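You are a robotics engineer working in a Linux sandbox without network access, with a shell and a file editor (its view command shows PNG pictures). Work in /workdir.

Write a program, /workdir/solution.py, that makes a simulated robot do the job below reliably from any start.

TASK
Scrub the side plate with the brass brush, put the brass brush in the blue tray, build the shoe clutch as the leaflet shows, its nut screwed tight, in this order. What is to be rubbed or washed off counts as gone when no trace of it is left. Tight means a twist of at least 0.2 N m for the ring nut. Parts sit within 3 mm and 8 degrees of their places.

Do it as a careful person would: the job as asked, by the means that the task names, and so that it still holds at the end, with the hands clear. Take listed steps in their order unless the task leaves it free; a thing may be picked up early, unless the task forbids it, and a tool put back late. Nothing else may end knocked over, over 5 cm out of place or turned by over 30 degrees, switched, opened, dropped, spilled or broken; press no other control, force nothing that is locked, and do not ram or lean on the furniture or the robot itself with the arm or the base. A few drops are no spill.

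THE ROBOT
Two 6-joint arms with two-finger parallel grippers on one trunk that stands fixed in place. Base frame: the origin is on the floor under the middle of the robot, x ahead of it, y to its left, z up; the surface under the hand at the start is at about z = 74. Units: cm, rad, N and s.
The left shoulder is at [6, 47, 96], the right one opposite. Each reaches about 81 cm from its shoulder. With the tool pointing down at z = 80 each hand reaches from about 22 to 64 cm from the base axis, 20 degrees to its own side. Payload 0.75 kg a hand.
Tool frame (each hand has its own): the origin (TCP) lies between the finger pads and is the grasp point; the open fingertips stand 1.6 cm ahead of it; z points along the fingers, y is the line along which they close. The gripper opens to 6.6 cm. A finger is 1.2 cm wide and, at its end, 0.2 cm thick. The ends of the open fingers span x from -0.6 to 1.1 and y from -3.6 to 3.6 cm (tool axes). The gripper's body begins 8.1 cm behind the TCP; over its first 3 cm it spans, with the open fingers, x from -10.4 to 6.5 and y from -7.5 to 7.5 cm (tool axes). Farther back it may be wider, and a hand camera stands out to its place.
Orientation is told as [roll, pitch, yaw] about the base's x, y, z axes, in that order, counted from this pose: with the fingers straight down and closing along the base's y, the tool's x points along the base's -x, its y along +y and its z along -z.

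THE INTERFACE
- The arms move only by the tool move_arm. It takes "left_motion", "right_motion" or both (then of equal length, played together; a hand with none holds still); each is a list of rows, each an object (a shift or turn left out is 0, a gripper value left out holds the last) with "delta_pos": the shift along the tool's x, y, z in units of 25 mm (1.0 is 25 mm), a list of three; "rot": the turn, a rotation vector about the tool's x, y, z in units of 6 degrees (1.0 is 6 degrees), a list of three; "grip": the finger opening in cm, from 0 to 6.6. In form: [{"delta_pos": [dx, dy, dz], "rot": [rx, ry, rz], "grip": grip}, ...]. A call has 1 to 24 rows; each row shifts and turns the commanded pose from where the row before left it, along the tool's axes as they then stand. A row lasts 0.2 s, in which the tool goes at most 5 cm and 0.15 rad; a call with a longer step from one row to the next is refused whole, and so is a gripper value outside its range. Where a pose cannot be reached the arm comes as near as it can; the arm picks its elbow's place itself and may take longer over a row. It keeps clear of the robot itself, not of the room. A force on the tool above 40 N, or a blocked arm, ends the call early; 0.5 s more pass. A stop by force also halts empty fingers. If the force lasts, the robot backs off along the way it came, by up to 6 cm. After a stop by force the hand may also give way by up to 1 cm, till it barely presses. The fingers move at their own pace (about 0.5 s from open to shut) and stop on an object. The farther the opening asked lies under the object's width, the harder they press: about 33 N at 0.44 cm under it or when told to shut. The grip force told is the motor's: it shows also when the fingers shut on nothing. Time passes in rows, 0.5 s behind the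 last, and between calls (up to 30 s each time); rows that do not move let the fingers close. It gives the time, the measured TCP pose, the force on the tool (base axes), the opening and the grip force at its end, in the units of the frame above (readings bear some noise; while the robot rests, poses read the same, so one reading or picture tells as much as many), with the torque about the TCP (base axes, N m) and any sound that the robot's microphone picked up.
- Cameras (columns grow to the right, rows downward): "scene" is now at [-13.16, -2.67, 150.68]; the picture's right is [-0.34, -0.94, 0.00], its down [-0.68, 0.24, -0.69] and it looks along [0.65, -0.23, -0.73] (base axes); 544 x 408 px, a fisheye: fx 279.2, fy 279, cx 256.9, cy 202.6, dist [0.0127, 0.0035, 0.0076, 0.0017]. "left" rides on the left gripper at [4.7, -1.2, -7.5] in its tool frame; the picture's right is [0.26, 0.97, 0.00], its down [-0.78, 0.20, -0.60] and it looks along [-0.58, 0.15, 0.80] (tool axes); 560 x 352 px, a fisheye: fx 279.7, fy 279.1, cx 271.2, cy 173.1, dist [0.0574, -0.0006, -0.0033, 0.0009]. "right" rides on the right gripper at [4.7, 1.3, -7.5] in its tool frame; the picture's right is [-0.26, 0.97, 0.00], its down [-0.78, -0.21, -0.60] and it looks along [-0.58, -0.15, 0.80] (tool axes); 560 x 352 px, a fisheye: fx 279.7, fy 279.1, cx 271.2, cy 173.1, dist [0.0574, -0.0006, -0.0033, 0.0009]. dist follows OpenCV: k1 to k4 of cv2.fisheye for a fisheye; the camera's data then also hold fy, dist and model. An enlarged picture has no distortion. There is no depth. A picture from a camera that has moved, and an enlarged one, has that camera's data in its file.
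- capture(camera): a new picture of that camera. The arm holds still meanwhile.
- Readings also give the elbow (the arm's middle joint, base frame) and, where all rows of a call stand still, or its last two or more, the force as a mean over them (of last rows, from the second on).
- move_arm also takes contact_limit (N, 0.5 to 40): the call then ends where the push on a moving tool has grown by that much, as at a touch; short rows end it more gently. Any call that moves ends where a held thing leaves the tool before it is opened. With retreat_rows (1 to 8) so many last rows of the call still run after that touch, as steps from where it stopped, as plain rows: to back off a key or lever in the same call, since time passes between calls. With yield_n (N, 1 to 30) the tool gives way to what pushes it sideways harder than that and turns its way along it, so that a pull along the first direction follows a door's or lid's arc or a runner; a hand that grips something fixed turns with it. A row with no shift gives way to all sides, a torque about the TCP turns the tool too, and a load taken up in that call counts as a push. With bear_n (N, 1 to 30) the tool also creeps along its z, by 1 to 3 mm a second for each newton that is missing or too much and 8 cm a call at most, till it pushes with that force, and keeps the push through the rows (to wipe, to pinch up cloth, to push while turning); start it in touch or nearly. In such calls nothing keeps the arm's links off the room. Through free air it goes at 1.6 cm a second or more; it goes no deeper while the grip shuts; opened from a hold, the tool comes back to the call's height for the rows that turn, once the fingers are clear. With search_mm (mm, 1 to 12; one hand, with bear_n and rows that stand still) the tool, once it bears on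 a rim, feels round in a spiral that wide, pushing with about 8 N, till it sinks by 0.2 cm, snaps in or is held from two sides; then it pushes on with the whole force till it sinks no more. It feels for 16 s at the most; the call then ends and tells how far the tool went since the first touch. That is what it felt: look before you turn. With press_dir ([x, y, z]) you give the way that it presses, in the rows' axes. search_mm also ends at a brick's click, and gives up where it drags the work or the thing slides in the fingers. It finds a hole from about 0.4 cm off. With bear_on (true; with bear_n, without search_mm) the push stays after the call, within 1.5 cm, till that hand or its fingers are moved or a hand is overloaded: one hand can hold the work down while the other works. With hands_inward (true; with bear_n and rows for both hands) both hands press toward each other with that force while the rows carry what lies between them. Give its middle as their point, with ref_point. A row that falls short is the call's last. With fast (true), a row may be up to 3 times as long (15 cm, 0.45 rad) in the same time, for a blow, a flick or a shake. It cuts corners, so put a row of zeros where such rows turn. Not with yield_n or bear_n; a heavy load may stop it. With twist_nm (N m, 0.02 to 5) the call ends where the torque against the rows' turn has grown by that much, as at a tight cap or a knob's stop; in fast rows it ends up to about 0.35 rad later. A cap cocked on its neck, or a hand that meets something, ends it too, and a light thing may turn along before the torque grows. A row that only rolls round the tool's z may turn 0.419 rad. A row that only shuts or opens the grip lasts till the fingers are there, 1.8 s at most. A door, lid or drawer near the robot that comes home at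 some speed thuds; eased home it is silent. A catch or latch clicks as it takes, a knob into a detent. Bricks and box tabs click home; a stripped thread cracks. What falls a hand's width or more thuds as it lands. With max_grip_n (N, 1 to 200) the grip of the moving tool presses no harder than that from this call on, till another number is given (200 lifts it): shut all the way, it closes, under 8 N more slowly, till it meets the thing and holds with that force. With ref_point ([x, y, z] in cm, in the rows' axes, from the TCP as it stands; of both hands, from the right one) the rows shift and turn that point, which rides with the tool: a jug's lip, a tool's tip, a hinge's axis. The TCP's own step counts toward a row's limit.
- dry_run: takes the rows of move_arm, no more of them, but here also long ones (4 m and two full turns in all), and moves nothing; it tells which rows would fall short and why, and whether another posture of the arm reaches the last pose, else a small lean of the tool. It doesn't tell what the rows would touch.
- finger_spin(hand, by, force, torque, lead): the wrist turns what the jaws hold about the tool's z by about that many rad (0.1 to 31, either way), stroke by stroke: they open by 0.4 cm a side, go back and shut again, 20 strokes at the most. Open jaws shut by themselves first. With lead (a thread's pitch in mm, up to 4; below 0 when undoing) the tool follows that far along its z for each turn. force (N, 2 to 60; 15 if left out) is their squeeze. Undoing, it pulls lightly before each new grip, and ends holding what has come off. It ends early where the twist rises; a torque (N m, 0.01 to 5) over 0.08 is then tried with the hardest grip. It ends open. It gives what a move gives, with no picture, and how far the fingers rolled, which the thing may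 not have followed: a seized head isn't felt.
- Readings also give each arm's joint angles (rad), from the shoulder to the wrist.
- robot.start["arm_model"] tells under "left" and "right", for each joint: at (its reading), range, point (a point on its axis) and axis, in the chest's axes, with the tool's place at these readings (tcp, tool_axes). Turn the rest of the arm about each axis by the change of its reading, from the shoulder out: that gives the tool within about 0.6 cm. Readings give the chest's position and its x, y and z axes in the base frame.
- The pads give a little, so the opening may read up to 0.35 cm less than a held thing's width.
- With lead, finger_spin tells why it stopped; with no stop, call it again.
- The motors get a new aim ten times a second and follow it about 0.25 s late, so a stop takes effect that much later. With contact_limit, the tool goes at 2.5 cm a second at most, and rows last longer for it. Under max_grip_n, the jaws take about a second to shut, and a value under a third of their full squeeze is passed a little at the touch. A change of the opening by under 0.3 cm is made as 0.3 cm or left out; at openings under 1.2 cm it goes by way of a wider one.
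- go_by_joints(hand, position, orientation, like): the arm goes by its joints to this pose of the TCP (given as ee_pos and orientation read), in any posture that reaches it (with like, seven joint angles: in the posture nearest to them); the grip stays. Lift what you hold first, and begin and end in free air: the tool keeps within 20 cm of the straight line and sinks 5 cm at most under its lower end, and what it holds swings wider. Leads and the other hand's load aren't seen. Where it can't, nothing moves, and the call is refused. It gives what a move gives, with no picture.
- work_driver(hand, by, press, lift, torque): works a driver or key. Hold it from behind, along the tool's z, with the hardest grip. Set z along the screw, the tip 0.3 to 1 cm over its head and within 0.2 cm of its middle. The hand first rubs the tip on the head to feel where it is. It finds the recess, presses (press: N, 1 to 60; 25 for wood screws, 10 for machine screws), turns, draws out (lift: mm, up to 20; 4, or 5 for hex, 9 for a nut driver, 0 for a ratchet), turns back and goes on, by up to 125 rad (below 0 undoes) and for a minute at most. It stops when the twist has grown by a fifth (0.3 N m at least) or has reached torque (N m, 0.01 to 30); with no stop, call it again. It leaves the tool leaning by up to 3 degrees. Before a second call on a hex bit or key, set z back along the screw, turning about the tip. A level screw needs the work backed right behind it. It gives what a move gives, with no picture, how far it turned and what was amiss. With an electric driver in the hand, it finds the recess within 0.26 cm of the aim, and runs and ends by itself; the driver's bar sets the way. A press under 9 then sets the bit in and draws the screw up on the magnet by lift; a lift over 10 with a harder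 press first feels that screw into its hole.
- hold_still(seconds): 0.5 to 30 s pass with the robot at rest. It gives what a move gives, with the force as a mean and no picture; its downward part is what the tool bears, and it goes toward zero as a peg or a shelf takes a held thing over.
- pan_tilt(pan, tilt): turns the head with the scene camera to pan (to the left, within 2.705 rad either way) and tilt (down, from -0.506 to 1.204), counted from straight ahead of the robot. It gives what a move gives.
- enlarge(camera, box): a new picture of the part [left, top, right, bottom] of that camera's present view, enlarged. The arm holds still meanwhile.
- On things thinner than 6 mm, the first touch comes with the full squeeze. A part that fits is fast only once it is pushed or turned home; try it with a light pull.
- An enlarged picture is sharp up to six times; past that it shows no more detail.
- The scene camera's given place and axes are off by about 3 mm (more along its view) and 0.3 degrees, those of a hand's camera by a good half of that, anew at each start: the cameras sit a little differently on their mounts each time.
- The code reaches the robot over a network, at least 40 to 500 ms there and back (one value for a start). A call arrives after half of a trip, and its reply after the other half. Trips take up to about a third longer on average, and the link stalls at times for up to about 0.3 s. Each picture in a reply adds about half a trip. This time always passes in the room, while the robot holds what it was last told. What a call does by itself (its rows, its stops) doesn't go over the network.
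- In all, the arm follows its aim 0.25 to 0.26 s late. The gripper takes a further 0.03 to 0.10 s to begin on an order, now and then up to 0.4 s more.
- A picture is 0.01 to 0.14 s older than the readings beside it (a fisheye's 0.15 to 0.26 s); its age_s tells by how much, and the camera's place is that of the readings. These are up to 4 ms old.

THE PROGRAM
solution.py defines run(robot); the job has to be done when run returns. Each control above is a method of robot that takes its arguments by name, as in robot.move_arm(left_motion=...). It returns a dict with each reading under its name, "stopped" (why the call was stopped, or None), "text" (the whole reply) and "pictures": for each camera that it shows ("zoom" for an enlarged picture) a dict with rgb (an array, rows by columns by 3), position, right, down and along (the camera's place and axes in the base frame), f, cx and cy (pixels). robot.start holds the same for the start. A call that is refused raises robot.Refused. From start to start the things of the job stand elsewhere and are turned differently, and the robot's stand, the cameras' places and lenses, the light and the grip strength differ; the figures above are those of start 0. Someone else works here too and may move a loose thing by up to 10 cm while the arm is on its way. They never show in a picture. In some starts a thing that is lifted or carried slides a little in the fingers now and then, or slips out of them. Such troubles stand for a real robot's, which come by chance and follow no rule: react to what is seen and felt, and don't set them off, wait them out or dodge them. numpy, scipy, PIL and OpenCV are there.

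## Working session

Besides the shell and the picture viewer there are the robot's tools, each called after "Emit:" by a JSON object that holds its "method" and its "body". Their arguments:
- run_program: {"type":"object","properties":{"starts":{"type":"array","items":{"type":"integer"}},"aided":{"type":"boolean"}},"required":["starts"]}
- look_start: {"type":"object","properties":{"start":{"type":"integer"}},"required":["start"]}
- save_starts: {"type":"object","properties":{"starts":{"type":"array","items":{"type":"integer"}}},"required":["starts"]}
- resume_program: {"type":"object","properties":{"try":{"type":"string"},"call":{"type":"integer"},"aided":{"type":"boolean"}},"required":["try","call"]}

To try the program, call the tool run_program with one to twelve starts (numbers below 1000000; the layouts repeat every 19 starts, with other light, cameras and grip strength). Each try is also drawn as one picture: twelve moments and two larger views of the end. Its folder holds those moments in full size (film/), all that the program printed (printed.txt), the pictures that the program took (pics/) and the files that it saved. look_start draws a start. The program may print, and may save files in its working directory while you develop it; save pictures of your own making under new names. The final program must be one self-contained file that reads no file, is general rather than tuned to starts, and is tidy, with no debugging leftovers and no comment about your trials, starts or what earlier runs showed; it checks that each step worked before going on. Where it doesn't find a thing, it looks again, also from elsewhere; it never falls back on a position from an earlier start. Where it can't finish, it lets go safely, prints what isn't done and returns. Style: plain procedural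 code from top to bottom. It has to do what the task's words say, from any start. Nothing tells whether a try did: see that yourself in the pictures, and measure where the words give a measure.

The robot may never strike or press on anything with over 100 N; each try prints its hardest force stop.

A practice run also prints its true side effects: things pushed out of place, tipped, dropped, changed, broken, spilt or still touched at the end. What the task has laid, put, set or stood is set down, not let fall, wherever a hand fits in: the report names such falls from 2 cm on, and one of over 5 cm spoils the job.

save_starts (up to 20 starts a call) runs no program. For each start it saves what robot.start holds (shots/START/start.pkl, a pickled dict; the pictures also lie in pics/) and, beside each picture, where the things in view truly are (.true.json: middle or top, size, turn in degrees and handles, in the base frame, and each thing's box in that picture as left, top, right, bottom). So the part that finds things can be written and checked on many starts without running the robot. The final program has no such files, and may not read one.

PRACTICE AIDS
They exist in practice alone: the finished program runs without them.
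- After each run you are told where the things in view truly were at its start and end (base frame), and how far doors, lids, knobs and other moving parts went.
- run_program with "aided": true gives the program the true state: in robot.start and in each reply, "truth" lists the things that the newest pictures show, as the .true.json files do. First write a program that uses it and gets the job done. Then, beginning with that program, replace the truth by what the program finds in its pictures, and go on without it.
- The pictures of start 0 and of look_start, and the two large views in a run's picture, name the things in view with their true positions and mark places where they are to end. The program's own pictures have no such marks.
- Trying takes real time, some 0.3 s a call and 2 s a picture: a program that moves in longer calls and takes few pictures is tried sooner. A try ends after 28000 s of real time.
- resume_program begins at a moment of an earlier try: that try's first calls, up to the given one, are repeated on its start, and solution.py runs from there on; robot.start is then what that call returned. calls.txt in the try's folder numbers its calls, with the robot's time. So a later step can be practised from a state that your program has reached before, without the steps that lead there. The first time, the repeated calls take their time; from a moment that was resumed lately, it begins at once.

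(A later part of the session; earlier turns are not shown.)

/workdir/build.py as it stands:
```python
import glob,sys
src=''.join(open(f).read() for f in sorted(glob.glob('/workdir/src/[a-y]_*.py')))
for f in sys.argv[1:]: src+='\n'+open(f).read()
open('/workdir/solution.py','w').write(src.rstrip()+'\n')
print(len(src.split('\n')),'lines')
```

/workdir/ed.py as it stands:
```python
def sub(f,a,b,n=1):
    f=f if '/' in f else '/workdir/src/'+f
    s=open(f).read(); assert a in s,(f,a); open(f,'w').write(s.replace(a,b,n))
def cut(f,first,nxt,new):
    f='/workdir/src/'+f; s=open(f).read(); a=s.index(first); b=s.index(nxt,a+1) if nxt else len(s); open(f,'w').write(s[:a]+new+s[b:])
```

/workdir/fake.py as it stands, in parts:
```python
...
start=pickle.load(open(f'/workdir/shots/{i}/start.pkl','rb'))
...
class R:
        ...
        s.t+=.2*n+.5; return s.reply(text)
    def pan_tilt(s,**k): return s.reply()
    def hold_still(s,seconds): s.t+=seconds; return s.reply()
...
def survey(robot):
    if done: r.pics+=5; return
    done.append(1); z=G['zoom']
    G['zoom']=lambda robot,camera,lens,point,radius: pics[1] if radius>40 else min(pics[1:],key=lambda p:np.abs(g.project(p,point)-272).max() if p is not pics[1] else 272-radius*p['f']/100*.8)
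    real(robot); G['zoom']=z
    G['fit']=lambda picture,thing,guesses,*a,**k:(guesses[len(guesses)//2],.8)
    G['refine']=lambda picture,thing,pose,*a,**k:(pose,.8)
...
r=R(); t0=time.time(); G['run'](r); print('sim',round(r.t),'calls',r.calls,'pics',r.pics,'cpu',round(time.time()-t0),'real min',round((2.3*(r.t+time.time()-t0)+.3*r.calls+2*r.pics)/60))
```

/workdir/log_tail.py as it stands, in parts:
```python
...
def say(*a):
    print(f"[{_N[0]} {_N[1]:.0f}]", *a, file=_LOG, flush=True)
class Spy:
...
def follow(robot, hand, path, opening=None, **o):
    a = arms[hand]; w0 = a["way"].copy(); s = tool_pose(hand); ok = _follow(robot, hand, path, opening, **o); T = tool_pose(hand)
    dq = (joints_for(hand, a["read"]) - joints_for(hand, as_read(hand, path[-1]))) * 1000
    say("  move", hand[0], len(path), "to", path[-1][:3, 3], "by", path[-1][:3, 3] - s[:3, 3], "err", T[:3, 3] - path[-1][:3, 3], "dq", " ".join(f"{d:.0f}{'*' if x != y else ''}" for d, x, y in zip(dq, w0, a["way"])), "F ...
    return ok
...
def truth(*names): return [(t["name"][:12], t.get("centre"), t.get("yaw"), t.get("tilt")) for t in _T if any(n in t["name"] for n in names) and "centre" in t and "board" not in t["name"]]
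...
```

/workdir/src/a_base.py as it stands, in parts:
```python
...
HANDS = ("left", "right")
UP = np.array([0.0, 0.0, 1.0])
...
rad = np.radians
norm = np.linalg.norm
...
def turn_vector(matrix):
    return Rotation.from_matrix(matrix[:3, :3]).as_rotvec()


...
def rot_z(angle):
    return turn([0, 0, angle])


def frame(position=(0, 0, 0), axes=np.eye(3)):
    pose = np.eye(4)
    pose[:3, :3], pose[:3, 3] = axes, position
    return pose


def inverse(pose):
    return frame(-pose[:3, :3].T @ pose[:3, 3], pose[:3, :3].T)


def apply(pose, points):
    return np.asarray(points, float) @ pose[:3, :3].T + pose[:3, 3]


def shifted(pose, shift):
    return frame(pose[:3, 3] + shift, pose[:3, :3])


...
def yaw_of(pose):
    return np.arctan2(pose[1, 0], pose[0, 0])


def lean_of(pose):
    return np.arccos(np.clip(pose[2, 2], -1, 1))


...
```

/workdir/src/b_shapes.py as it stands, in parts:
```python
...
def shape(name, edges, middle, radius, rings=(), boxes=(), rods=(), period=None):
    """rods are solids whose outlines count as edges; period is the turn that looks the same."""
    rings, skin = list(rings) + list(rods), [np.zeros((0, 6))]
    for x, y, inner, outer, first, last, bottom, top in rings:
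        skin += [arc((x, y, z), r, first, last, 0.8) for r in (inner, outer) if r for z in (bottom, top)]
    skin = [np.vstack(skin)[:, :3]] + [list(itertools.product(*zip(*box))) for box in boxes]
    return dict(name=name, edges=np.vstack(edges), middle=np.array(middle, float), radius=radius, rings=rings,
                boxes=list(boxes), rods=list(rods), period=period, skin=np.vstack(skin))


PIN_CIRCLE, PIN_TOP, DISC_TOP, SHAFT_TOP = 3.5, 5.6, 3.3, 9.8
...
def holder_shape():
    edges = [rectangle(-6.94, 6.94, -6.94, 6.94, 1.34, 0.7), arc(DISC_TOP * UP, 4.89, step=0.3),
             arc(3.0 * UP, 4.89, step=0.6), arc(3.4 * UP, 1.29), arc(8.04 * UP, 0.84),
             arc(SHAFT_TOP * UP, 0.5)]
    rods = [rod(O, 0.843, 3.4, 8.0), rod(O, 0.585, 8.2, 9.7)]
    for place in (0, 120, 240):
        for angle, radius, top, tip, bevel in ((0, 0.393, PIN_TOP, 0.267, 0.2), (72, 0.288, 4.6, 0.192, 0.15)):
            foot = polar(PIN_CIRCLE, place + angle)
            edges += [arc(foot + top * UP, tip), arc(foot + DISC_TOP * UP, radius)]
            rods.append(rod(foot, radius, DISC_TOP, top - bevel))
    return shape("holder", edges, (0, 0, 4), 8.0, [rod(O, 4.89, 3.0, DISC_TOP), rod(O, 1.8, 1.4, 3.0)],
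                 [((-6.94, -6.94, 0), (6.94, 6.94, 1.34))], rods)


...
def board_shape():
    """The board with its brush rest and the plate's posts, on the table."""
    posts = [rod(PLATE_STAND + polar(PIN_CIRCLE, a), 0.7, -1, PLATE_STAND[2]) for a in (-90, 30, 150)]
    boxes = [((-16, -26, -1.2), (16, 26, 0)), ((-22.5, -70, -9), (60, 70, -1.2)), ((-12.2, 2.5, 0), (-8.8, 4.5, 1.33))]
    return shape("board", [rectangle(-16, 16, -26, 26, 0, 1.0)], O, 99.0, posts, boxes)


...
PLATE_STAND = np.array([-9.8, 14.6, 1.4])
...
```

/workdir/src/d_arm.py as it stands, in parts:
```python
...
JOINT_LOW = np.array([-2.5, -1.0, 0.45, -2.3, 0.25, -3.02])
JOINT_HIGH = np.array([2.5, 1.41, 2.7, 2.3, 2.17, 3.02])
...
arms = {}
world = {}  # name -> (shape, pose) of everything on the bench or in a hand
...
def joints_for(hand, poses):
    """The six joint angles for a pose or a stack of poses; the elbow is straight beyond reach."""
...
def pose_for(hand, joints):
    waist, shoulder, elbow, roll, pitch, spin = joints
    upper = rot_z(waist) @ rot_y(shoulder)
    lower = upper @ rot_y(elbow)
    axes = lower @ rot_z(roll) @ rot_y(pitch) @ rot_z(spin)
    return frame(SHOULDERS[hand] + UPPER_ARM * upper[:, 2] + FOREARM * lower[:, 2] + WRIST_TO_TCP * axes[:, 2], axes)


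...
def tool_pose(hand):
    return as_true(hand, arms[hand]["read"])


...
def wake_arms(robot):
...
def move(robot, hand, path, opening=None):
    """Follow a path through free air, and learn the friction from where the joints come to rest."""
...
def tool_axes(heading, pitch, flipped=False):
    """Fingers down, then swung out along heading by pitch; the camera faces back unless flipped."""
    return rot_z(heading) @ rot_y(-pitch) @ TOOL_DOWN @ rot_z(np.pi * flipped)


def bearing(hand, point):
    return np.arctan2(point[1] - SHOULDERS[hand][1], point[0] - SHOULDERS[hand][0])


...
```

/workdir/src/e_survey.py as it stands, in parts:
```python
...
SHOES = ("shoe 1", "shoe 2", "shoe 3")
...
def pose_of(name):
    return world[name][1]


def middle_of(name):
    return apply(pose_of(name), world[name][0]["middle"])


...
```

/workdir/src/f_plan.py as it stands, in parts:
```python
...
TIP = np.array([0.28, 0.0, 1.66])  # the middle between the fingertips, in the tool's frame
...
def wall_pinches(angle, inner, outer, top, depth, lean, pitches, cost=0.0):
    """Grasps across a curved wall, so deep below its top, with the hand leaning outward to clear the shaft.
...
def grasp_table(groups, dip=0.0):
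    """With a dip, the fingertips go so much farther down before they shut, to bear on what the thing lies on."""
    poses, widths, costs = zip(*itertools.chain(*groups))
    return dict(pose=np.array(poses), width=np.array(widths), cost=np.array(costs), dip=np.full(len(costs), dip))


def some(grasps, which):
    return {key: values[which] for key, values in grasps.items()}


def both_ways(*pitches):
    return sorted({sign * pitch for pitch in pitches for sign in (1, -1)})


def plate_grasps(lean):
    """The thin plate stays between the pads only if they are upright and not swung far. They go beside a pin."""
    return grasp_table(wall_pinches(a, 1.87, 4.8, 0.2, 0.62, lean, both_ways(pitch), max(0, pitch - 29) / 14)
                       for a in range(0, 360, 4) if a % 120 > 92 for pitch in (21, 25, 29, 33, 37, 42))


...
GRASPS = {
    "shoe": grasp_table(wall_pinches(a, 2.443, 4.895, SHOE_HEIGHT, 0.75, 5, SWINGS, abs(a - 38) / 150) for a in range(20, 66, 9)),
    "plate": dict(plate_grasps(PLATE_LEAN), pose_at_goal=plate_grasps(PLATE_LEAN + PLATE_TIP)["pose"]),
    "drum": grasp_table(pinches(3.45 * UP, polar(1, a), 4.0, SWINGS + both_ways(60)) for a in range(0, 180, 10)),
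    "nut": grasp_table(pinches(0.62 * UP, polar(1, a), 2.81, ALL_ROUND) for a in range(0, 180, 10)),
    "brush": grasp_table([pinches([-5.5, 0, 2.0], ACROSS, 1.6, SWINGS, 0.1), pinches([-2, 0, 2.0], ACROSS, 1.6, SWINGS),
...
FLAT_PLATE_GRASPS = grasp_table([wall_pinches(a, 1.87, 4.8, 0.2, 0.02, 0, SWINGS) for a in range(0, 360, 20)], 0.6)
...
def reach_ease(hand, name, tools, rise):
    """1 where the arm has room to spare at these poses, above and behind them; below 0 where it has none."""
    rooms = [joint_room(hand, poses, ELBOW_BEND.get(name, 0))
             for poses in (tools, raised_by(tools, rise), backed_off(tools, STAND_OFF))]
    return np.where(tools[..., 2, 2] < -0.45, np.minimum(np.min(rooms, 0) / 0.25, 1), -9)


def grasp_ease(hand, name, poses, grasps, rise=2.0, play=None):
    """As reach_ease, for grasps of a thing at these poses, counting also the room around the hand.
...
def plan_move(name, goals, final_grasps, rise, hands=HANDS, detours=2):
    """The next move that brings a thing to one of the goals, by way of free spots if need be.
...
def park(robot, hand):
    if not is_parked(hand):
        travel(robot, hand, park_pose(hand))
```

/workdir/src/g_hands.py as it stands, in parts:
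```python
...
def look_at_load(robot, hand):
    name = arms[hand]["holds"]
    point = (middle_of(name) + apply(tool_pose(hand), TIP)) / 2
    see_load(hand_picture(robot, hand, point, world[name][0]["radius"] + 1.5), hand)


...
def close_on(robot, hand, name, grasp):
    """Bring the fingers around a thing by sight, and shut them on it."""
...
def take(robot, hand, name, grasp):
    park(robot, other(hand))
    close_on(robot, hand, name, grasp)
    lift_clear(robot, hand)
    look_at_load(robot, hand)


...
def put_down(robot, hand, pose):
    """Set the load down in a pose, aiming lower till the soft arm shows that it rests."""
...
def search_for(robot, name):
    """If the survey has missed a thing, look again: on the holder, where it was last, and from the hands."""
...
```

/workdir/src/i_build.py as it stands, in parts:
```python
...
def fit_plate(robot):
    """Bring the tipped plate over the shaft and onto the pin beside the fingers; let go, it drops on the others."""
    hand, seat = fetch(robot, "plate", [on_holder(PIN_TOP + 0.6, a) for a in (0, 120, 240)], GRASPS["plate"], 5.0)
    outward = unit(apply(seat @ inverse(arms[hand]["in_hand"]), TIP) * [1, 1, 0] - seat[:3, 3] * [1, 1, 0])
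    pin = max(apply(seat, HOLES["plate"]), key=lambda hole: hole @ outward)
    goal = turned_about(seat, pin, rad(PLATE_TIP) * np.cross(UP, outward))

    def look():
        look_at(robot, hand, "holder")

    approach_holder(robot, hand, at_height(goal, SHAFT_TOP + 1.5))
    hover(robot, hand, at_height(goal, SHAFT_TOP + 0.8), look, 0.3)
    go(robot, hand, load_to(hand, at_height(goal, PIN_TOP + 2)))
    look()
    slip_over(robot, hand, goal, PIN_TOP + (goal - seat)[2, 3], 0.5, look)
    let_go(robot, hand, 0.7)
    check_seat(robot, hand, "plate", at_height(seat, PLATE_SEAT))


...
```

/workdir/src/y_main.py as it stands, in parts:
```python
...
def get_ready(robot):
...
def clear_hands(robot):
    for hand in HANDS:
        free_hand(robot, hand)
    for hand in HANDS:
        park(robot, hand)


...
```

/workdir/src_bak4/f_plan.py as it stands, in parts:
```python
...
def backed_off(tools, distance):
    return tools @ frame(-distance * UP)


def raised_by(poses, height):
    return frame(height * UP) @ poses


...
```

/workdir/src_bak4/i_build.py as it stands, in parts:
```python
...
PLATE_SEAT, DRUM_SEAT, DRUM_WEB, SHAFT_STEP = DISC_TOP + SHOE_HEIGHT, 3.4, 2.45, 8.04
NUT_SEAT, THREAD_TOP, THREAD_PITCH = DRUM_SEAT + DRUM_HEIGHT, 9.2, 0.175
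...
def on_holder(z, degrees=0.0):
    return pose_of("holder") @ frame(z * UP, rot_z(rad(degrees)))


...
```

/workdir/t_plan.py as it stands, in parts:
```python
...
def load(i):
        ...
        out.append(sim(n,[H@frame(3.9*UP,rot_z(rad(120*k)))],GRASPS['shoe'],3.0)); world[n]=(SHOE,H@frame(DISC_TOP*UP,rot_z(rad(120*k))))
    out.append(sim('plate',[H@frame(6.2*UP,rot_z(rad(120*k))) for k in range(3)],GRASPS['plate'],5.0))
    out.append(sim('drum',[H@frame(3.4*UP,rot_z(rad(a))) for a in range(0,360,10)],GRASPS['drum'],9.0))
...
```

```bash
cd /workdir; cat > t.py <<'E'
from ed import *
sub('f_plan.py','max(0, pitch - 29) / 14','abs(pitch - 28) / 14')
sub('f_plan.py','(21, 25, 29, 33, 37, 42)','(24, 28, 32, 37, 42)')
sub('i_build.py','on_holder(PIN_TOP + 0.6, a) for a in (0, 120, 240)], GRASPS["plate"], 5.0)','on_holder(SHAFT_TOP + 1, a) for a in (0, 120, 240)], GRASPS["plate"], 0.5)')
sub('/workdir/t_plan.py',"frame(6.2*UP,rot_z(rad(120*k))) for k in range(3)],GRASPS['plate'],5.0))","frame(10.8*UP,rot_z(rad(120*k))) for k in range(3)],GRASPS['plate'],0.5)); world.pop('plate')")
sub('/workdir/log_tail.py','''tz{robot.last[hand + '_torque'][2]:.2f}"''','''tz{robot.last[hand + '_torque'][2]:.2f} g{robot.last[hand + '_grip_force']:.1f}"''')
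E
python3 t.py
cat > exp4.py <<'E'
def _trunk_map(robot, rng):
    n = 0
    while n < 110:
        hand = HANDS[rng.integers(2)]; sg = 1 if hand == "left" else -1
        p = np.array([rng.uniform(22, 36), sg * rng.uniform(-15, 42), rng.uniform(76, 82)])
        T = frame(p, tool_axes(bearing(hand, p) + rng.uniform(-1.2, 1.2), rad(rng.uniform(25, 64)), rng.random() < 0.3))
        q = joints_for(hand, T); w = backed_off(T, 20)[:3, 3]
        if (q < JOINT_LOW).any() or (q > JOINT_HIGH).any() or w[0] > 21: continue
        n += 1; last = arms[hand]["sent"]; rows = []
        q0 = joints_for(hand, last)
        for s in (.25, .5, .75, 1):
            here = pose_for(hand, q0 + s * (q - q0)); step = inverse(last) @ here; last = here
            rows.append(dict(delta_pos=(step[:3, 3] / 2.5).tolist(), rot=(turn_vector(step) / rad(6)).tolist()))
        try: text = robot.r.dry_run(**{hand + "_motion": rows})["text"]
        except Exception as e: text = "EXC " + repr(e)
        with open("dry.pkl", "ab") as f: pickle.dump((hand, T, text), f)

def _roll(hand, grasp):
    d = arms[hand]["in_hand"] @ grasp["pose"]
    return f"lean {np.degrees(lean_of(pose_of('plate'))):.1f} d {apply(d, TIP) - TIP} r {np.degrees(turn_vector(d)).round(1)} w {arms[hand]['width']} {truth('plate')}"

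def _recover(robot):
    for _ in range(2):
        with contextlib.suppress(Failed):
            clear_hands(robot); survey(robot); return

def _plate_trial(robot, pitch, lean, depth):
    table = grasp_table(wall_pinches(a, 1.87, 4.8, 0.2, depth, lean, both_ways(pitch)) for a in range(0, 360, 6) if a % 120 > 92)
    hand = "left"; k = np.argmax(grasp_ease(hand, "plate", pose_of("plate"), table) - table["cost"]); grasp = some(table, k)
    home = pose_of("board") @ frame(PLATE_STAND + 0.2 * UP, rot_z(yaw_of(inverse(pose_of("board")) @ pose_of("plate"))))
    close_on(robot, hand, "plate", grasp); tag = f"TRIAL p{pitch} l{lean} d{depth}"
    look_at_load(robot, hand); say(tag, "shut", _roll(hand, grasp))
    T = tool_pose(hand); follow(robot, hand, [raised_by(T, h) for h in (0.2, 0.5, 0.8)])
    look_at_load(robot, hand); say(tag, "lift", _roll(hand, grasp))
    if lean_of(pose_of("plate")) < rad(5):
        T = raised_by(T, 3); move(robot, hand, [T] + [shifted(T, d) for d in ([0, 2, 2], [0, 0, 0], [2, 0, 2], [0, 0, 0])]); robot.hold_still(seconds=5)
        look_at_load(robot, hand); say(tag, "held", _roll(hand, grasp))
    put_down(robot, hand, home)

def _try(robot, title, f, *a):
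    say("=====", title, *a[1:])
    try: f(*a); say("OK", title); return True
    except (Failed, robot.Refused) as e: say("FAILED STEP", title, repr(e)); _recover(robot); return False

def _flat(robot):
    spots = np.array([pose_of("board") @ frame((x, y, 0.2), rot_z(rad(a))) for x, y in ((-10, -4), (-8, -6)) for a in range(0, 360, 30)])
    merit, hand, grasp, pose, _ = plan_move("plate", spots, FLAT_PLATE_GRASPS, 3.0)
    take(robot, hand, "plate", grasp); put_down(robot, hand, raised_by(pose, -0.2)); park(robot, hand); survey(robot)

def _fit(robot, name):
    for hand in HANDS: park(robot, hand)
    survey(robot)
    if name in built: return
    search_for(robot, name)
    if name not in built: {"plate": fit_plate, "drum": fit_drum, "nut": fit_nut}[name](robot)

def seats_for(name):
    z = {"plate": (0, PLATE_SEAT), "drum": (1, DRUM_SEAT), "nut": (2, THREAD_TOP)}.get(name)
    return [on_holder(z[1])] if z and name not in built else []

def run(robot):
    global TIGHT, PLATE_SEAT
    robot = Spy(robot); wake_arms(robot); get_ready(robot); survey(robot)
    rng = np.random.default_rng(int(abs(robot.start["left_ee_pos"][0] * 1000 + robot.start["right_ee_pos"][1] * 77777)))
    _trunk_map(robot, rng); PLATE_SEAT = 4.6
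    configs = [(28, 8, .62), (32, 2, .62), (32, 2, .45), (32, 6, .62), (37, 2, .62), (37, 2, .8), (42, 2, .62), (42, 2, .4), (47, 0, .62), (37, 6, .62)]
    for k in rng.permutation(len(configs))[:2]:
        if "plate" in world and norm((middle_of("plate") - apply(pose_of("board"), PLATE_STAND))) < 1: _try(robot, "trial", _plate_trial, robot, *configs[k])
    if rng.random() < 0.4 and "plate" in world: _try(robot, "flat", _flat, robot)
    for name in ("plate", "drum", "nut"):
        if name == "nut" and "drum" not in built: break
        for _ in range(3):
            if name == "drum" and "plate" in world and norm((pose_of("plate") - pose_of("holder"))[:2, 3]) < 4: break
            if _try(robot, name, _fit, robot, name): break
    if "nut" in built:
        for TIGHT in (0.25, 0.12, 0.04):
            if "nut" in built: _try(robot, f"nut {TIGHT}", screw_nut, robot)
    with contextlib.suppress(Failed): clear_hands(robot)
    say("END")
E
python3 build.py log_tail.py exp4.py; cat >> fake.py <<'E'
E
sed -i 's/    def pan_tilt(s/    def dry_run(s,**k): return s.reply("ok")\n    def pan_tilt(s/' fake.py; (python3 fake.py 0 & python3 fake.py 6; wait); grep -E "FAILED|OK |TRIAL|merit" /tmp/fake0/log.txt /tmp/fake6/log.txt | cut -c1-200
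```

```text
2169 linesTraceback (most recent call last):
  File "/workdir/fake.py", line 53, in <module>
    r=R(); t0=time.time(); G['run'](r); print('sim',round(r.t),'calls',r.calls,'pics',r.pics,'cpu',round(time.time()-t0),'real min',round((2.3*(r.t+time.time()-t0)+.3*r.calls+2*r.pics)/60))
                           ~~~~~~~~^^^
  File "solution.py", line 2152, in run
    robot = Spy(robot); wake_arms(robot); get_ready(robot); survey(robot)
                                                            ~~~~~~^^^^^^^
  File "/workdir/fake.py", line 48, in survey
    real(robot); G['zoom']=z
    ~~~~^^^^^^^
  File "solution.py", line 2050, in g
    try: r = f(*a, **k)
             ~^^^^^^^^^
  File "solution.py", line 1011, in survey
    find_fixtures(view, overview)
    ~~~~~~~~~~~~~^^^^^^^^^^^^^^^^
  File "solution.py", line 901, in find_fixtures
    pose, quality = fit_standing(overview, BOARD, grid[cover > cover.max() - 0.003].mean(0), [0], BOARD_Z)
                    ~~~~~~~~~~~~^^^^^^^^^^^^^^^^^^^^^^^^^^^^^^^^^^^^^^^^^^^^^^^^^^^^^^^^^^^^^^^^^^^^^^^^^^
  File "solution.py", line 851, in fit_standing
    pose, quality = fit(picture, thing, guesses, 2.5, (), (1, 1, 1, 0.01, 0.01, 0.15))
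                    ~~~^^^^^^^^^^^^^^^^^^^^^^^^^^^^^^^^^^^^^^^^^^^^^^^^^^^^^^^^^^^^^^^
  File "solution.py", line 2035, in fit
    pose, q = _fit(picture, thing, guesses, reach, *a, **k)
              ~~~~^^^^^^^^^^^^^^^^^^^^^^^^^^^^^^^^^^^^^^^^^
TypeError: _fit() takes 2 positional arguments but 6 were given
Traceback (most recent call last):
  File "/workdir/fake.py", line 53, in <module>
    r=R(); t0=time.time(); G['run'](r); print('sim',round(r.t),'calls',r.calls,'pics',r.pics,'cpu',round(time.time()-t0),'real min',round((2.3*(r.t+time.time()-t0)+.3*r.calls+2*r.pics)/60))
                           ~~~~~~~~^^^
  File "solution.py", line 2152, in run
    robot = Spy(robot); wake_arms(robot); get_ready(robot); survey(robot)
                                                            ~~~~~~^^^^^^^
  File "/workdir/fake.py", line 48, in survey
    real(robot); G['zoom']=z
    ~~~~^^^^^^^
  File "solution.py", line 2050, in g
    try: r = f(*a, **k)
             ~^^^^^^^^^
  File "solution.py", line 1011, in survey
    find_fixtures(view, overview)
    ~~~~~~~~~~~~~^^^^^^^^^^^^^^^^
  File "solution.py", line 901, in find_fixtures
    pose, quality = fit_standing(overview, BOARD, grid[cover > cover.max() - 0.003].mean(0), [0], BOARD_Z)
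                    ~~~~~~~~~~~~^^^^^^^^^^^^^^^^^^^^^^^^^^^^^^^^^^^^^^^^^^^^^^^^^^^^^^^^^^^^^^^^^^^^^^^^^^
  File "solution.py", line 851, in fit_standing
    pose, quality = fit(picture, thing, guesses, 2.5, (), (1, 1, 1, 0.01, 0.01, 0.15))
                    ~~~^^^^^^^^^^^^^^^^^^^^^^^^^^^^^^^^^^^^^^^^^^^^^^^^^^^^^^^^^^^^^^^
  File "solution.py", line 2035, in fit
    pose, q = _fit(picture, thing, guesses, reach, *a, **k)
              ~~~~^^^^^^^^^^^^^^^^^^^^^^^^^^^^^^^^^^^^^^^^^
TypeError: _fit() takes 2 positional arguments but 6 were given
```

```bash
cd /workdir; sed -i 's/\b_fit\b/_mount/g' exp4.py; python3 build.py log_tail.py exp4.py; (python3 fake.py 0 & python3 fake.py 6; wait) 2>&1 | tail -20; grep -E "FAILED|OK |TRIAL|merit" /tmp/fake0/log.txt /tmp/fake6/log.txt | cut -c1-200
```

```text
2169 lines
sim 510 calls 428 pics 132 cpu 17 real min 27
sim 233 calls 257 pics 100 cpu 30 real min 15
/tmp/fake0/log.txt:[15 49] TRIAL p37 l6 d0.62 shut lean 0.0 d [-0. -0.  0.] r [0. 0. 0.] w 2.8 []
/tmp/fake0/log.txt:[17 51] TRIAL p37 l6 d0.62 lift lean 1.0 d [-0. -0.  0.] r [0. 0. 0.] w 2.8 []
/tmp/fake0/log.txt:[20 58] TRIAL p37 l6 d0.62 held lean 0.0 d [-0. -0.  0.] r [0. 0. 0.] w 2.8 []
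/tmp/fake0/log.txt:[27 67] OK trial
/tmp/fake0/log.txt:[36 81] TRIAL p32 l6 d0.62 shut lean 0.0 d [-0. -0.  0.] r [0. 0. 0.] w 2.8 []
/tmp/fake0/log.txt:[38 83] TRIAL p32 l6 d0.62 lift lean 0.9 d [-0. -0.  0.] r [0. 0. 0.] w 2.8 []
/tmp/fake0/log.txt:[41 90] TRIAL p32 l6 d0.62 held lean 1.7 d [-0. -0.  0.] r [0. 0. 0.] w 2.8 []
/tmp/fake0/log.txt:[48 98] OK trial
/tmp/fake0/log.txt:[48 98]    -> plan_move left merit 1.45 p0>p0 to [37.61 -0.93 75.4 ] yaw 90 goal True cpu6.1
/tmp/fake0/log.txt:[68 127] OK flat
/tmp/fake0/log.txt:[68 127]    -> plan_move left merit 0.70 p0>p0 to [37.84 17.67 76.6 ] yaw -0 goal False cpu1.1
/tmp/fake0/log.txt:[87 151]    -> plan_move left merit 1.39 p28>p28 to [53.15  3.02 86.  ] yaw 120 goal True cpu0.6
/tmp/fake0/log.txt:[112 181] OK plate
/tmp/fake0/log.txt:[113 185]    -> plan_move right merit 0.69 p60>p60 to [53.15  3.02 78.6 ] yaw 20 goal True cpu2.3
/tmp/fake0/log.txt:[145 226] OK drum
/tmp/fake0/log.txt:[147 233]    -> plan_move left merit -1.01 p32>p33 to [53.15  3.02 84.4 ] yaw 160 goal True cpu4.9
/tmp/fake0/log.txt:[147 233] fit_nut FAILED no hand can take the nut where it is to go
/tmp/fake0/log.txt:[147 233] FAILED STEP nut Failed('no hand can take the nut where it is to go')
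/tmp/fake0/log.txt:[147 233]    -> plan_move left merit -1.01 p32>p33 to [53.15  3.02 84.4 ] yaw 160 goal True cpu4.9
/tmp/fake0/log.txt:[147 233] fit_nut FAILED no hand can take the nut where it is to go
/tmp/fake0/log.txt:[147 233] FAILED STEP nut Failed('no hand can take the nut where it is to go')
/tmp/fake0/log.txt:[147 233]    -> plan_move left merit -1.01 p32>p33 to [53.15  3.02 84.4 ] yaw 160 goal True cpu4.9
/tmp/fake0/log.txt:[147 233] fit_nut FAILED no hand can take the nut where it is to go
/tmp/fake0/log.txt:[147 233] FAILED STEP nut Failed('no hand can take the nut where it is to go')
/tmp/fake6/log.txt:[15 49] TRIAL p42 l2 d0.62 shut lean 0.0 d [-0.  0. -0.] r [0. 0. 0.] w 2.8 []
/tmp/fake6/log.txt:[17 51] TRIAL p42 l2 d0.62 lift lean 0.9 d [-0.  0. -0.] r [0. 0. 0.] w 2.8 []
/tmp/fake6/log.txt:[20 59] TRIAL p42 l2 d0.62 held lean 0.0 d [-0.  0. -0.] r [0. 0. 0.] w 2.8 []
/tmp/fake6/log.txt:[27 67] OK trial
/tmp/fake6/log.txt:[36 81] TRIAL p32 l2 d0.45 shut lean 0.0 d [ 0. -0.  0.] r [0. 0. 0.] w 2.8 []
/tmp/fake6/log.txt:[38 83] TRIAL p32 l2 d0.45 lift lean 1.0 d [ 0. -0.  0.] r [0. 0. 0.] w 2.8 []
/tmp/fake6/log.txt:[41 90] TRIAL p32 l2 d0.45 held lean 1.7 d [ 0. -0.  0.] r [0. 0. 0.] w 2.8 []
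/tmp/fake6/log.txt:[48 99] OK trial
/tmp/fake6/log.txt:[49 104]    -> plan_move right merit 0.77 p28>p28 to [58.31 -6.96 86.  ] yaw 0 goal True cpu0.3
/tmp/fake6/log.txt:[73 131] OK plate
/tmp/fake6/log.txt:[74 134]    -> plan_move right merit 1.06 p60>p60 to [58.31 -6.96 78.6 ] yaw 10 goal True cpu1.2
/tmp/fake6/log.txt:[105 175] OK drum
/tmp/fake6/log.txt:[107 182]    -> plan_move left merit 0.42 p52>p54 to [58.31 -6.96 84.4 ] yaw -30 goal True cpu3.6
/tmp/fake6/log.txt:[127 206] OK nut
/tmp/fake6/log.txt:[206 332] OK nut 0.25
/tmp/fake6/log.txt:[261 419] OK nut 0.12
/tmp/fake6/log.txt:[315 503] OK nut 0.04
```

```bash
cd /workdir; cat > t.py <<'E'
from t_plan import *
import t_plan
for i in (0,2,6):
    load(i); H=pose_of('holder'); print(i,{n:middle_of(n).round(1).tolist() for n in world}, np.degrees(lean_of(pose_of('nut'))))
    for n in ('brush','plate','drum')+SHOES: world.pop(n)
    G=GRASPS['nut']
    for hand in HANDS:
        T=pose_of('nut')@G['pose']; r=reach_ease(hand,'nut',T,2.0); e=grasp_ease(hand,'nut',pose_of('nut'),G); k=e.argmax()
        print(hand,r.max(),e.max(),np.degrees(np.arccos(-T[k,2,2])),backed_off(T[k],20)[:3,3])
E
python3 t.py
```

```text
0 {'board': [47.6, 3.1, 75.2], 'surroundings': [47.6, 3.1, 75.2], 'holder': [53.2, 3.0, 79.2], 'tray': [53.1, 25.4, 76.1], 'plate': [37.7, 17.8, 76.7], 'brush': [30.3, -2.0, 76.0], 'drum': [57.7, -22.5, 78.1], 'shoe 1': [42.0, -18.3, 76.0], 'shoe 2': [60.6, -8.9, 76.0], 'shoe 3': [30.0, -15.6, 75.5], 'nut': [36.4, 9.6, 74.6]} 0.646831667863342
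left 1.0 -0.3134873630764591 32.45066618323849 [46.89  6.18 93.03]
right 1.0 -0.30412404918682023 47.40382108028074 [20.68  9.4  89.06]
2 {'board': [47.9, 3.5, 75.2], 'surroundings': [47.9, 3.5, 75.2], 'holder': [53.4, 3.5, 79.2], 'tray': [53.2, 25.9, 76.1], 'plate': [37.9, 18.2, 76.7], 'brush': [29.5, -2.4, 75.5], 'drum': [57.6, -15.9, 78.1], 'shoe 1': [35.3, -15.8, 76.0], 'shoe 2': [43.2, -22.2, 76.0], 'shoe 3': [47.9, -10.2, 76.0], 'nut': [58.7, 14.3, 74.6]} 0.21382322890683056
left 1.0 -0.3290587907457584 40.13664129069074 [48.28 22.65 91.36]
right -1.5736533537178743 -1.5736533537178743 0.21382322890683056 [58.83 14.08 96.28]
6 {'board': [52.8, -6.9, 75.2], 'surroundings': [52.8, -6.9, 75.2], 'holder': [58.3, -7.0, 79.2], 'tray': [58.3, 15.3, 76.1], 'plate': [43.0, 7.7, 76.7], 'brush': [39.8, -6.1, 77.1], 'drum': [60.9, -27.9, 78.0], 'shoe 1': [50.7, -31.1, 76.0], 'shoe 2': [49.1, -19.2, 76.0], 'shoe 3': [40.2, -25.9, 75.9], 'nut': [62.8, 4.4, 75.8]} 1.5538394759913567
left 0.7311586836538851 0.447671914957981 52.465286889482684 [46.5   7.2  89.23]
right -0.9854071036063816 -0.9854071036063816 59.206670662458365 [48.97 -7.53 86.67]
```

```bash
cd /workdir; cat > t.py <<'E'
from ed import *
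sub('b_shapes.py','for r in (inner, outer) if r for z in (bottom, top)]','for r in (inner, outer) if r\n                 for z in np.linspace(bottom, top, 2 + (top - bottom > 1))]')
sub('b_shapes.py','((-16, -26, -1.2), (16, 26, 0))','((-16, -26, -9), (16, 26, 0))')
sub('b_shapes.py','[((-6.94, -6.94, 0), (6.94, 6.94, 1.34))]','[((-6.94, -6.94, -1), (6.94, 6.94, 1.34))]')
E
python3 t.py; cat t_survey.py
```

```text
from dev import *
import json,dev,os
SAME={13:None,16:None,17:None}
def fake(pics,count):
    def z(robot,camera,lens,point,radius):
        count.append(1)
        if radius>40: return pics[1]
        return min(pics[1:],key=lambda p:np.abs(project(p,point)-272).max() if p is not pics[1] else 272-radius*p['f']/100*.8)
    return z
ims=[]
for i in [int(a) for a in sys.argv[1:]]:
    fs=sorted(glob.glob(f'runs/00[67]_start{i}/log.pkl'))
    if not fs: continue
    L=pickle.load(open(fs[-1],'rb')); pics=[e.get('pic',e) for e in L]
    s=pickle.load(open(f'shots/{i}/start.pkl','rb'))
    class R: start=s
    wake_arms(R); count=[]
    world.clear(); last_seen.clear(); head['lens']=pics[0]; dev.zoom=fake(pics,count); t0=time.time(); survey(None); t1=time.time(); n1=len(count); survey(None)
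    T=json.load(open(f'shots/{i}/pics/000_scene.true.json'))['things']; out=[]
    for n,(th,pose) in world.items():
        if n in('surroundings','board'): continue
        key=dict(plate='side plate',tray='blue tray',shoe='clutch shoe').get(th['name'],th['name'])
        cen=apply(pose,dict(shoe=(2.4,1.8,.75),drum=(0,0,2.4),brush=(0,0,1.6),holder=(0,0,4.9)).get(th['name'],th['middle']))
        c=[t for t in T if key in t['name'] and 'centre' in t and 'goal' not in t['name'] and 'board' not in t['name']]
        if not c: out.append(n+' ?'); continue
        t=min(c,key=lambda t:norm(cen-t['centre'])); d=norm(cen-t['centre'])
        dy=np.degrees(wrap(yaw_of(pose)-rad(t['yaw']+90*(n in('tray','holder'))),th['period'] or 2*np.pi)) if th['period']!=0 else 0; dt=np.degrees(lean_of(pose))-t['tilt']
        if d>.7 or abs(dy)>3 or abs(dt)>3: out.append(f"{n} d{d:.1f} y{dy:.0f} t{dt:.0f}")
    print(i,f'{t1-t0:.0f}s+{time.time()-t1:.0f}s',n1,len(count)-n1,'missing',missing(LOOSE),out)
    ims.append(overlay(pics[1],[w for n,w in world.items() if n!='surroundings'],k=2)[300:820])
sheet(ims,cols=3,size=640)
```

```bash
cd /workdir; (python3 t_survey.py 0 1 2 3 4 5 6 7 > /tmp/a.txt 2>&1 & python3 t_survey.py 8 9 10 11 12 14 15 18 > /tmp/b.txt 2>&1; wait); cat /tmp/a.txt /tmp/b.txt; grep -m3 -n "survey {" runs/010_start11/log.txt | cut -c1-500; grep -n "survey {" runs/010_start11/log.txt | tail -3 | cut -c1-500
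```

```text
0 2s+1s 8 8 missing [] ['brush d0.5 y1 t3']
1 3s+2s 9 9 missing [] ['brush d0.5 y-4 t2']
2 2s+1s 7 8 missing [] ['tray d0.7 y-0 t0', 'brush d0.8 y-1 t-1']
3 2s+1s 7 7 missing [] ['tray d0.7 y0 t0', 'brush d0.4 y1 t4']
4 3s+1s 6 6 missing [] ['brush d0.3 y-1 t3']
5 2s+1s 7 8 missing [] []
6 2s+1s 7 7 missing [] ['brush d0.1 y0 t5']
7 2s+1s 7 7 missing [] ['brush d0.4 y-1 t4']
8 2s+1s 7 7 missing [] []
9 2s+1s 7 7 missing [] ['holder d1.2 y-0 t0', 'tray d1.1 y0 t0', 'shoe 1 d1.2 y0 t2', 'shoe 2 d1.3 y1 t2', 'shoe 3 d1.1 y-1 t1', 'plate d0.9 y2 t1', 'drum d1.3 y0 t1', 'nut d1.1 y0 t1', 'brush d2.6 y-6 t80']
10 2s+1s 6 6 missing [] ['holder d0.8 y-0 t0', 'tray d0.9 y-0 t0', 'shoe 3 d0.8 y-0 t1', 'drum d0.9 y0 t1', 'plate d0.7 y2 t0']
11 2s+1s 8 8 missing [] ['shoe 3 d0.2 y0 t6']
12 2s+1s 5 5 missing [] []
14 2s+1s 6 6 missing [] []
15 2s+1s 4 4 missing [] ['holder d1.2 y0 t0', 'tray d1.5 y-0 t0', 'brush d1.1 y1 t5', 'shoe 1 d1.3 y1 t1', 'shoe 2 d1.0 y1 t1', 'shoe 3 d1.0 y-1 t2', 'plate d1.0 y-1 t1', 'drum d1.3 y0 t1', 'nut d1.3 y0 t1']
18 2s+1s 4 4 missing [] []
4:[12 7]    -> survey {'board': ([47.8, -1.8, 75.2], 0), 'holder': ([53.3, -1.8, 79.2], 0), 'tray': ([53.0, 20.3, 76.1], 0), 'plate': ([37.8, 12.7, 76.7], 0), 'brush': ([35.9, 3.0, 75.9], 87), 'drum': ([55.3, -29.6, 77.7], 10), 'shoe 1': ([47.9, -15.4, 76.0], 1), 'shoe 2': ([40.8, -25.0, 76.0], 1), 'shoe 3': ([31.3, -21.5, 75.8], 25), 'nut': ([54.3, 8.5, 75.8], 2)} cpu2.2
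200:[144 234]    -> survey {'board': ([47.8, -1.8, 75.2], 0), 'holder': ([53.3, -1.8, 79.2], 0), 'tray': ([53.0, 20.3, 76.1], 0), 'shoe 1': ([47.9, -15.4, 76.0], 1), 'shoe 2': ([40.9, -25.0, 76.0], 1), 'shoe 3': ([31.3, -21.5, 75.8], 25), 'plate': ([38.0, 12.7, 76.7], 0), 'drum': ([55.3, -29.6, 77.7], 10), 'nut': ([54.3, 8.5, 75.8], 2), 'brush': ([40.0, 26.9, 75.8], 8)} cpu1.8
240:[171 261]    -> survey {'board': ([47.8, -1.8, 75.2], 0), 'holder': ([53.3, -1.8, 79.2], 0), 'tray': ([53.1, 20.3, 76.1], 0), 'shoe 1': ([47.9, -15.4, 76.0], 1), 'shoe 2': ([40.9, -25.0, 76.0], 1), 'shoe 3': ([31.3, -21.5, 75.8], 25), 'plate': ([38.0, 12.7, 76.7], 0), 'drum': ([55.3, -29.6, 77.7], 10), 'nut': ([54.3, 8.5, 75.8], 2), 'brush': ([55.3, 19.8, 77.5], 2)} cpu1.7
895:[495 590]    -> survey {'board': ([47.8, -1.8, 75.2], 0), 'holder': ([53.4, -1.9, 79.2], 0), 'tray': ([53.9, 20.3, 76.1], 0), 'brush': ([56.1, 19.9, 77.5], 2), 'drum': ([32.5, -13.1, 77.2], 180), 'nut': ([54.3, 8.5, 75.8], 2)} cpu0.8
905:[499 590]    -> survey {'board': ([47.8, -1.8, 75.2], 0), 'holder': ([53.4, -1.9, 79.2], 0), 'tray': ([53.9, 20.3, 76.1], 0), 'brush': ([56.1, 19.9, 77.5], 2), 'drum': ([32.5, -13.1, 77.2], 180), 'nut': ([54.3, 8.5, 75.8], 2)} cpu0.8
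915:[503 590]    -> survey {'board': ([47.8, -1.8, 75.2], 0), 'holder': ([53.4, -1.9, 79.2], 0), 'tray': ([53.9, 20.3, 76.1], 0), 'brush': ([56.1, 19.9, 77.5], 2), 'drum': ([32.5, -13.1, 77.2], 180), 'nut': ([54.3, 8.5, 75.8], 2)} cpu0.8
```

```bash
cd /workdir; python3 build.py log_tail.py exp4.py; (python3 fake.py 0 & python3 fake.py 18; wait) 2>&1 | tail -20; grep -E "FAILED|OK " /tmp/fake0/log.txt /tmp/fake18/log.txt | cut -c1-200
```

```text
2170 lines
sim 575 calls 492 pics 152 cpu 19 real min 30
sim 574 calls 470 pics 150 cpu 27 real min 30
/tmp/fake0/log.txt:[27 67] OK trial
/tmp/fake0/log.txt:[48 98] OK trial
/tmp/fake0/log.txt:[68 127] OK flat
/tmp/fake0/log.txt:[112 181] OK plate
/tmp/fake0/log.txt:[145 226] OK drum
/tmp/fake0/log.txt:[169 258] OK nut
/tmp/fake0/log.txt:[261 412] OK nut 0.25
/tmp/fake0/log.txt:[309 490] OK nut 0.12
/tmp/fake0/log.txt:[357 567] OK nut 0.04
/tmp/fake18/log.txt:[26 67] OK trial
/tmp/fake18/log.txt:[47 99] OK trial
/tmp/fake18/log.txt:[74 131] OK plate
/tmp/fake18/log.txt:[109 178] OK drum
/tmp/fake18/log.txt:[133 213] OK nut
/tmp/fake18/log.txt:[255 388] OK nut 0.25
/tmp/fake18/log.txt:[317 479] OK nut 0.12
/tmp/fake18/log.txt:[379 568] OK nut 0.04
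```

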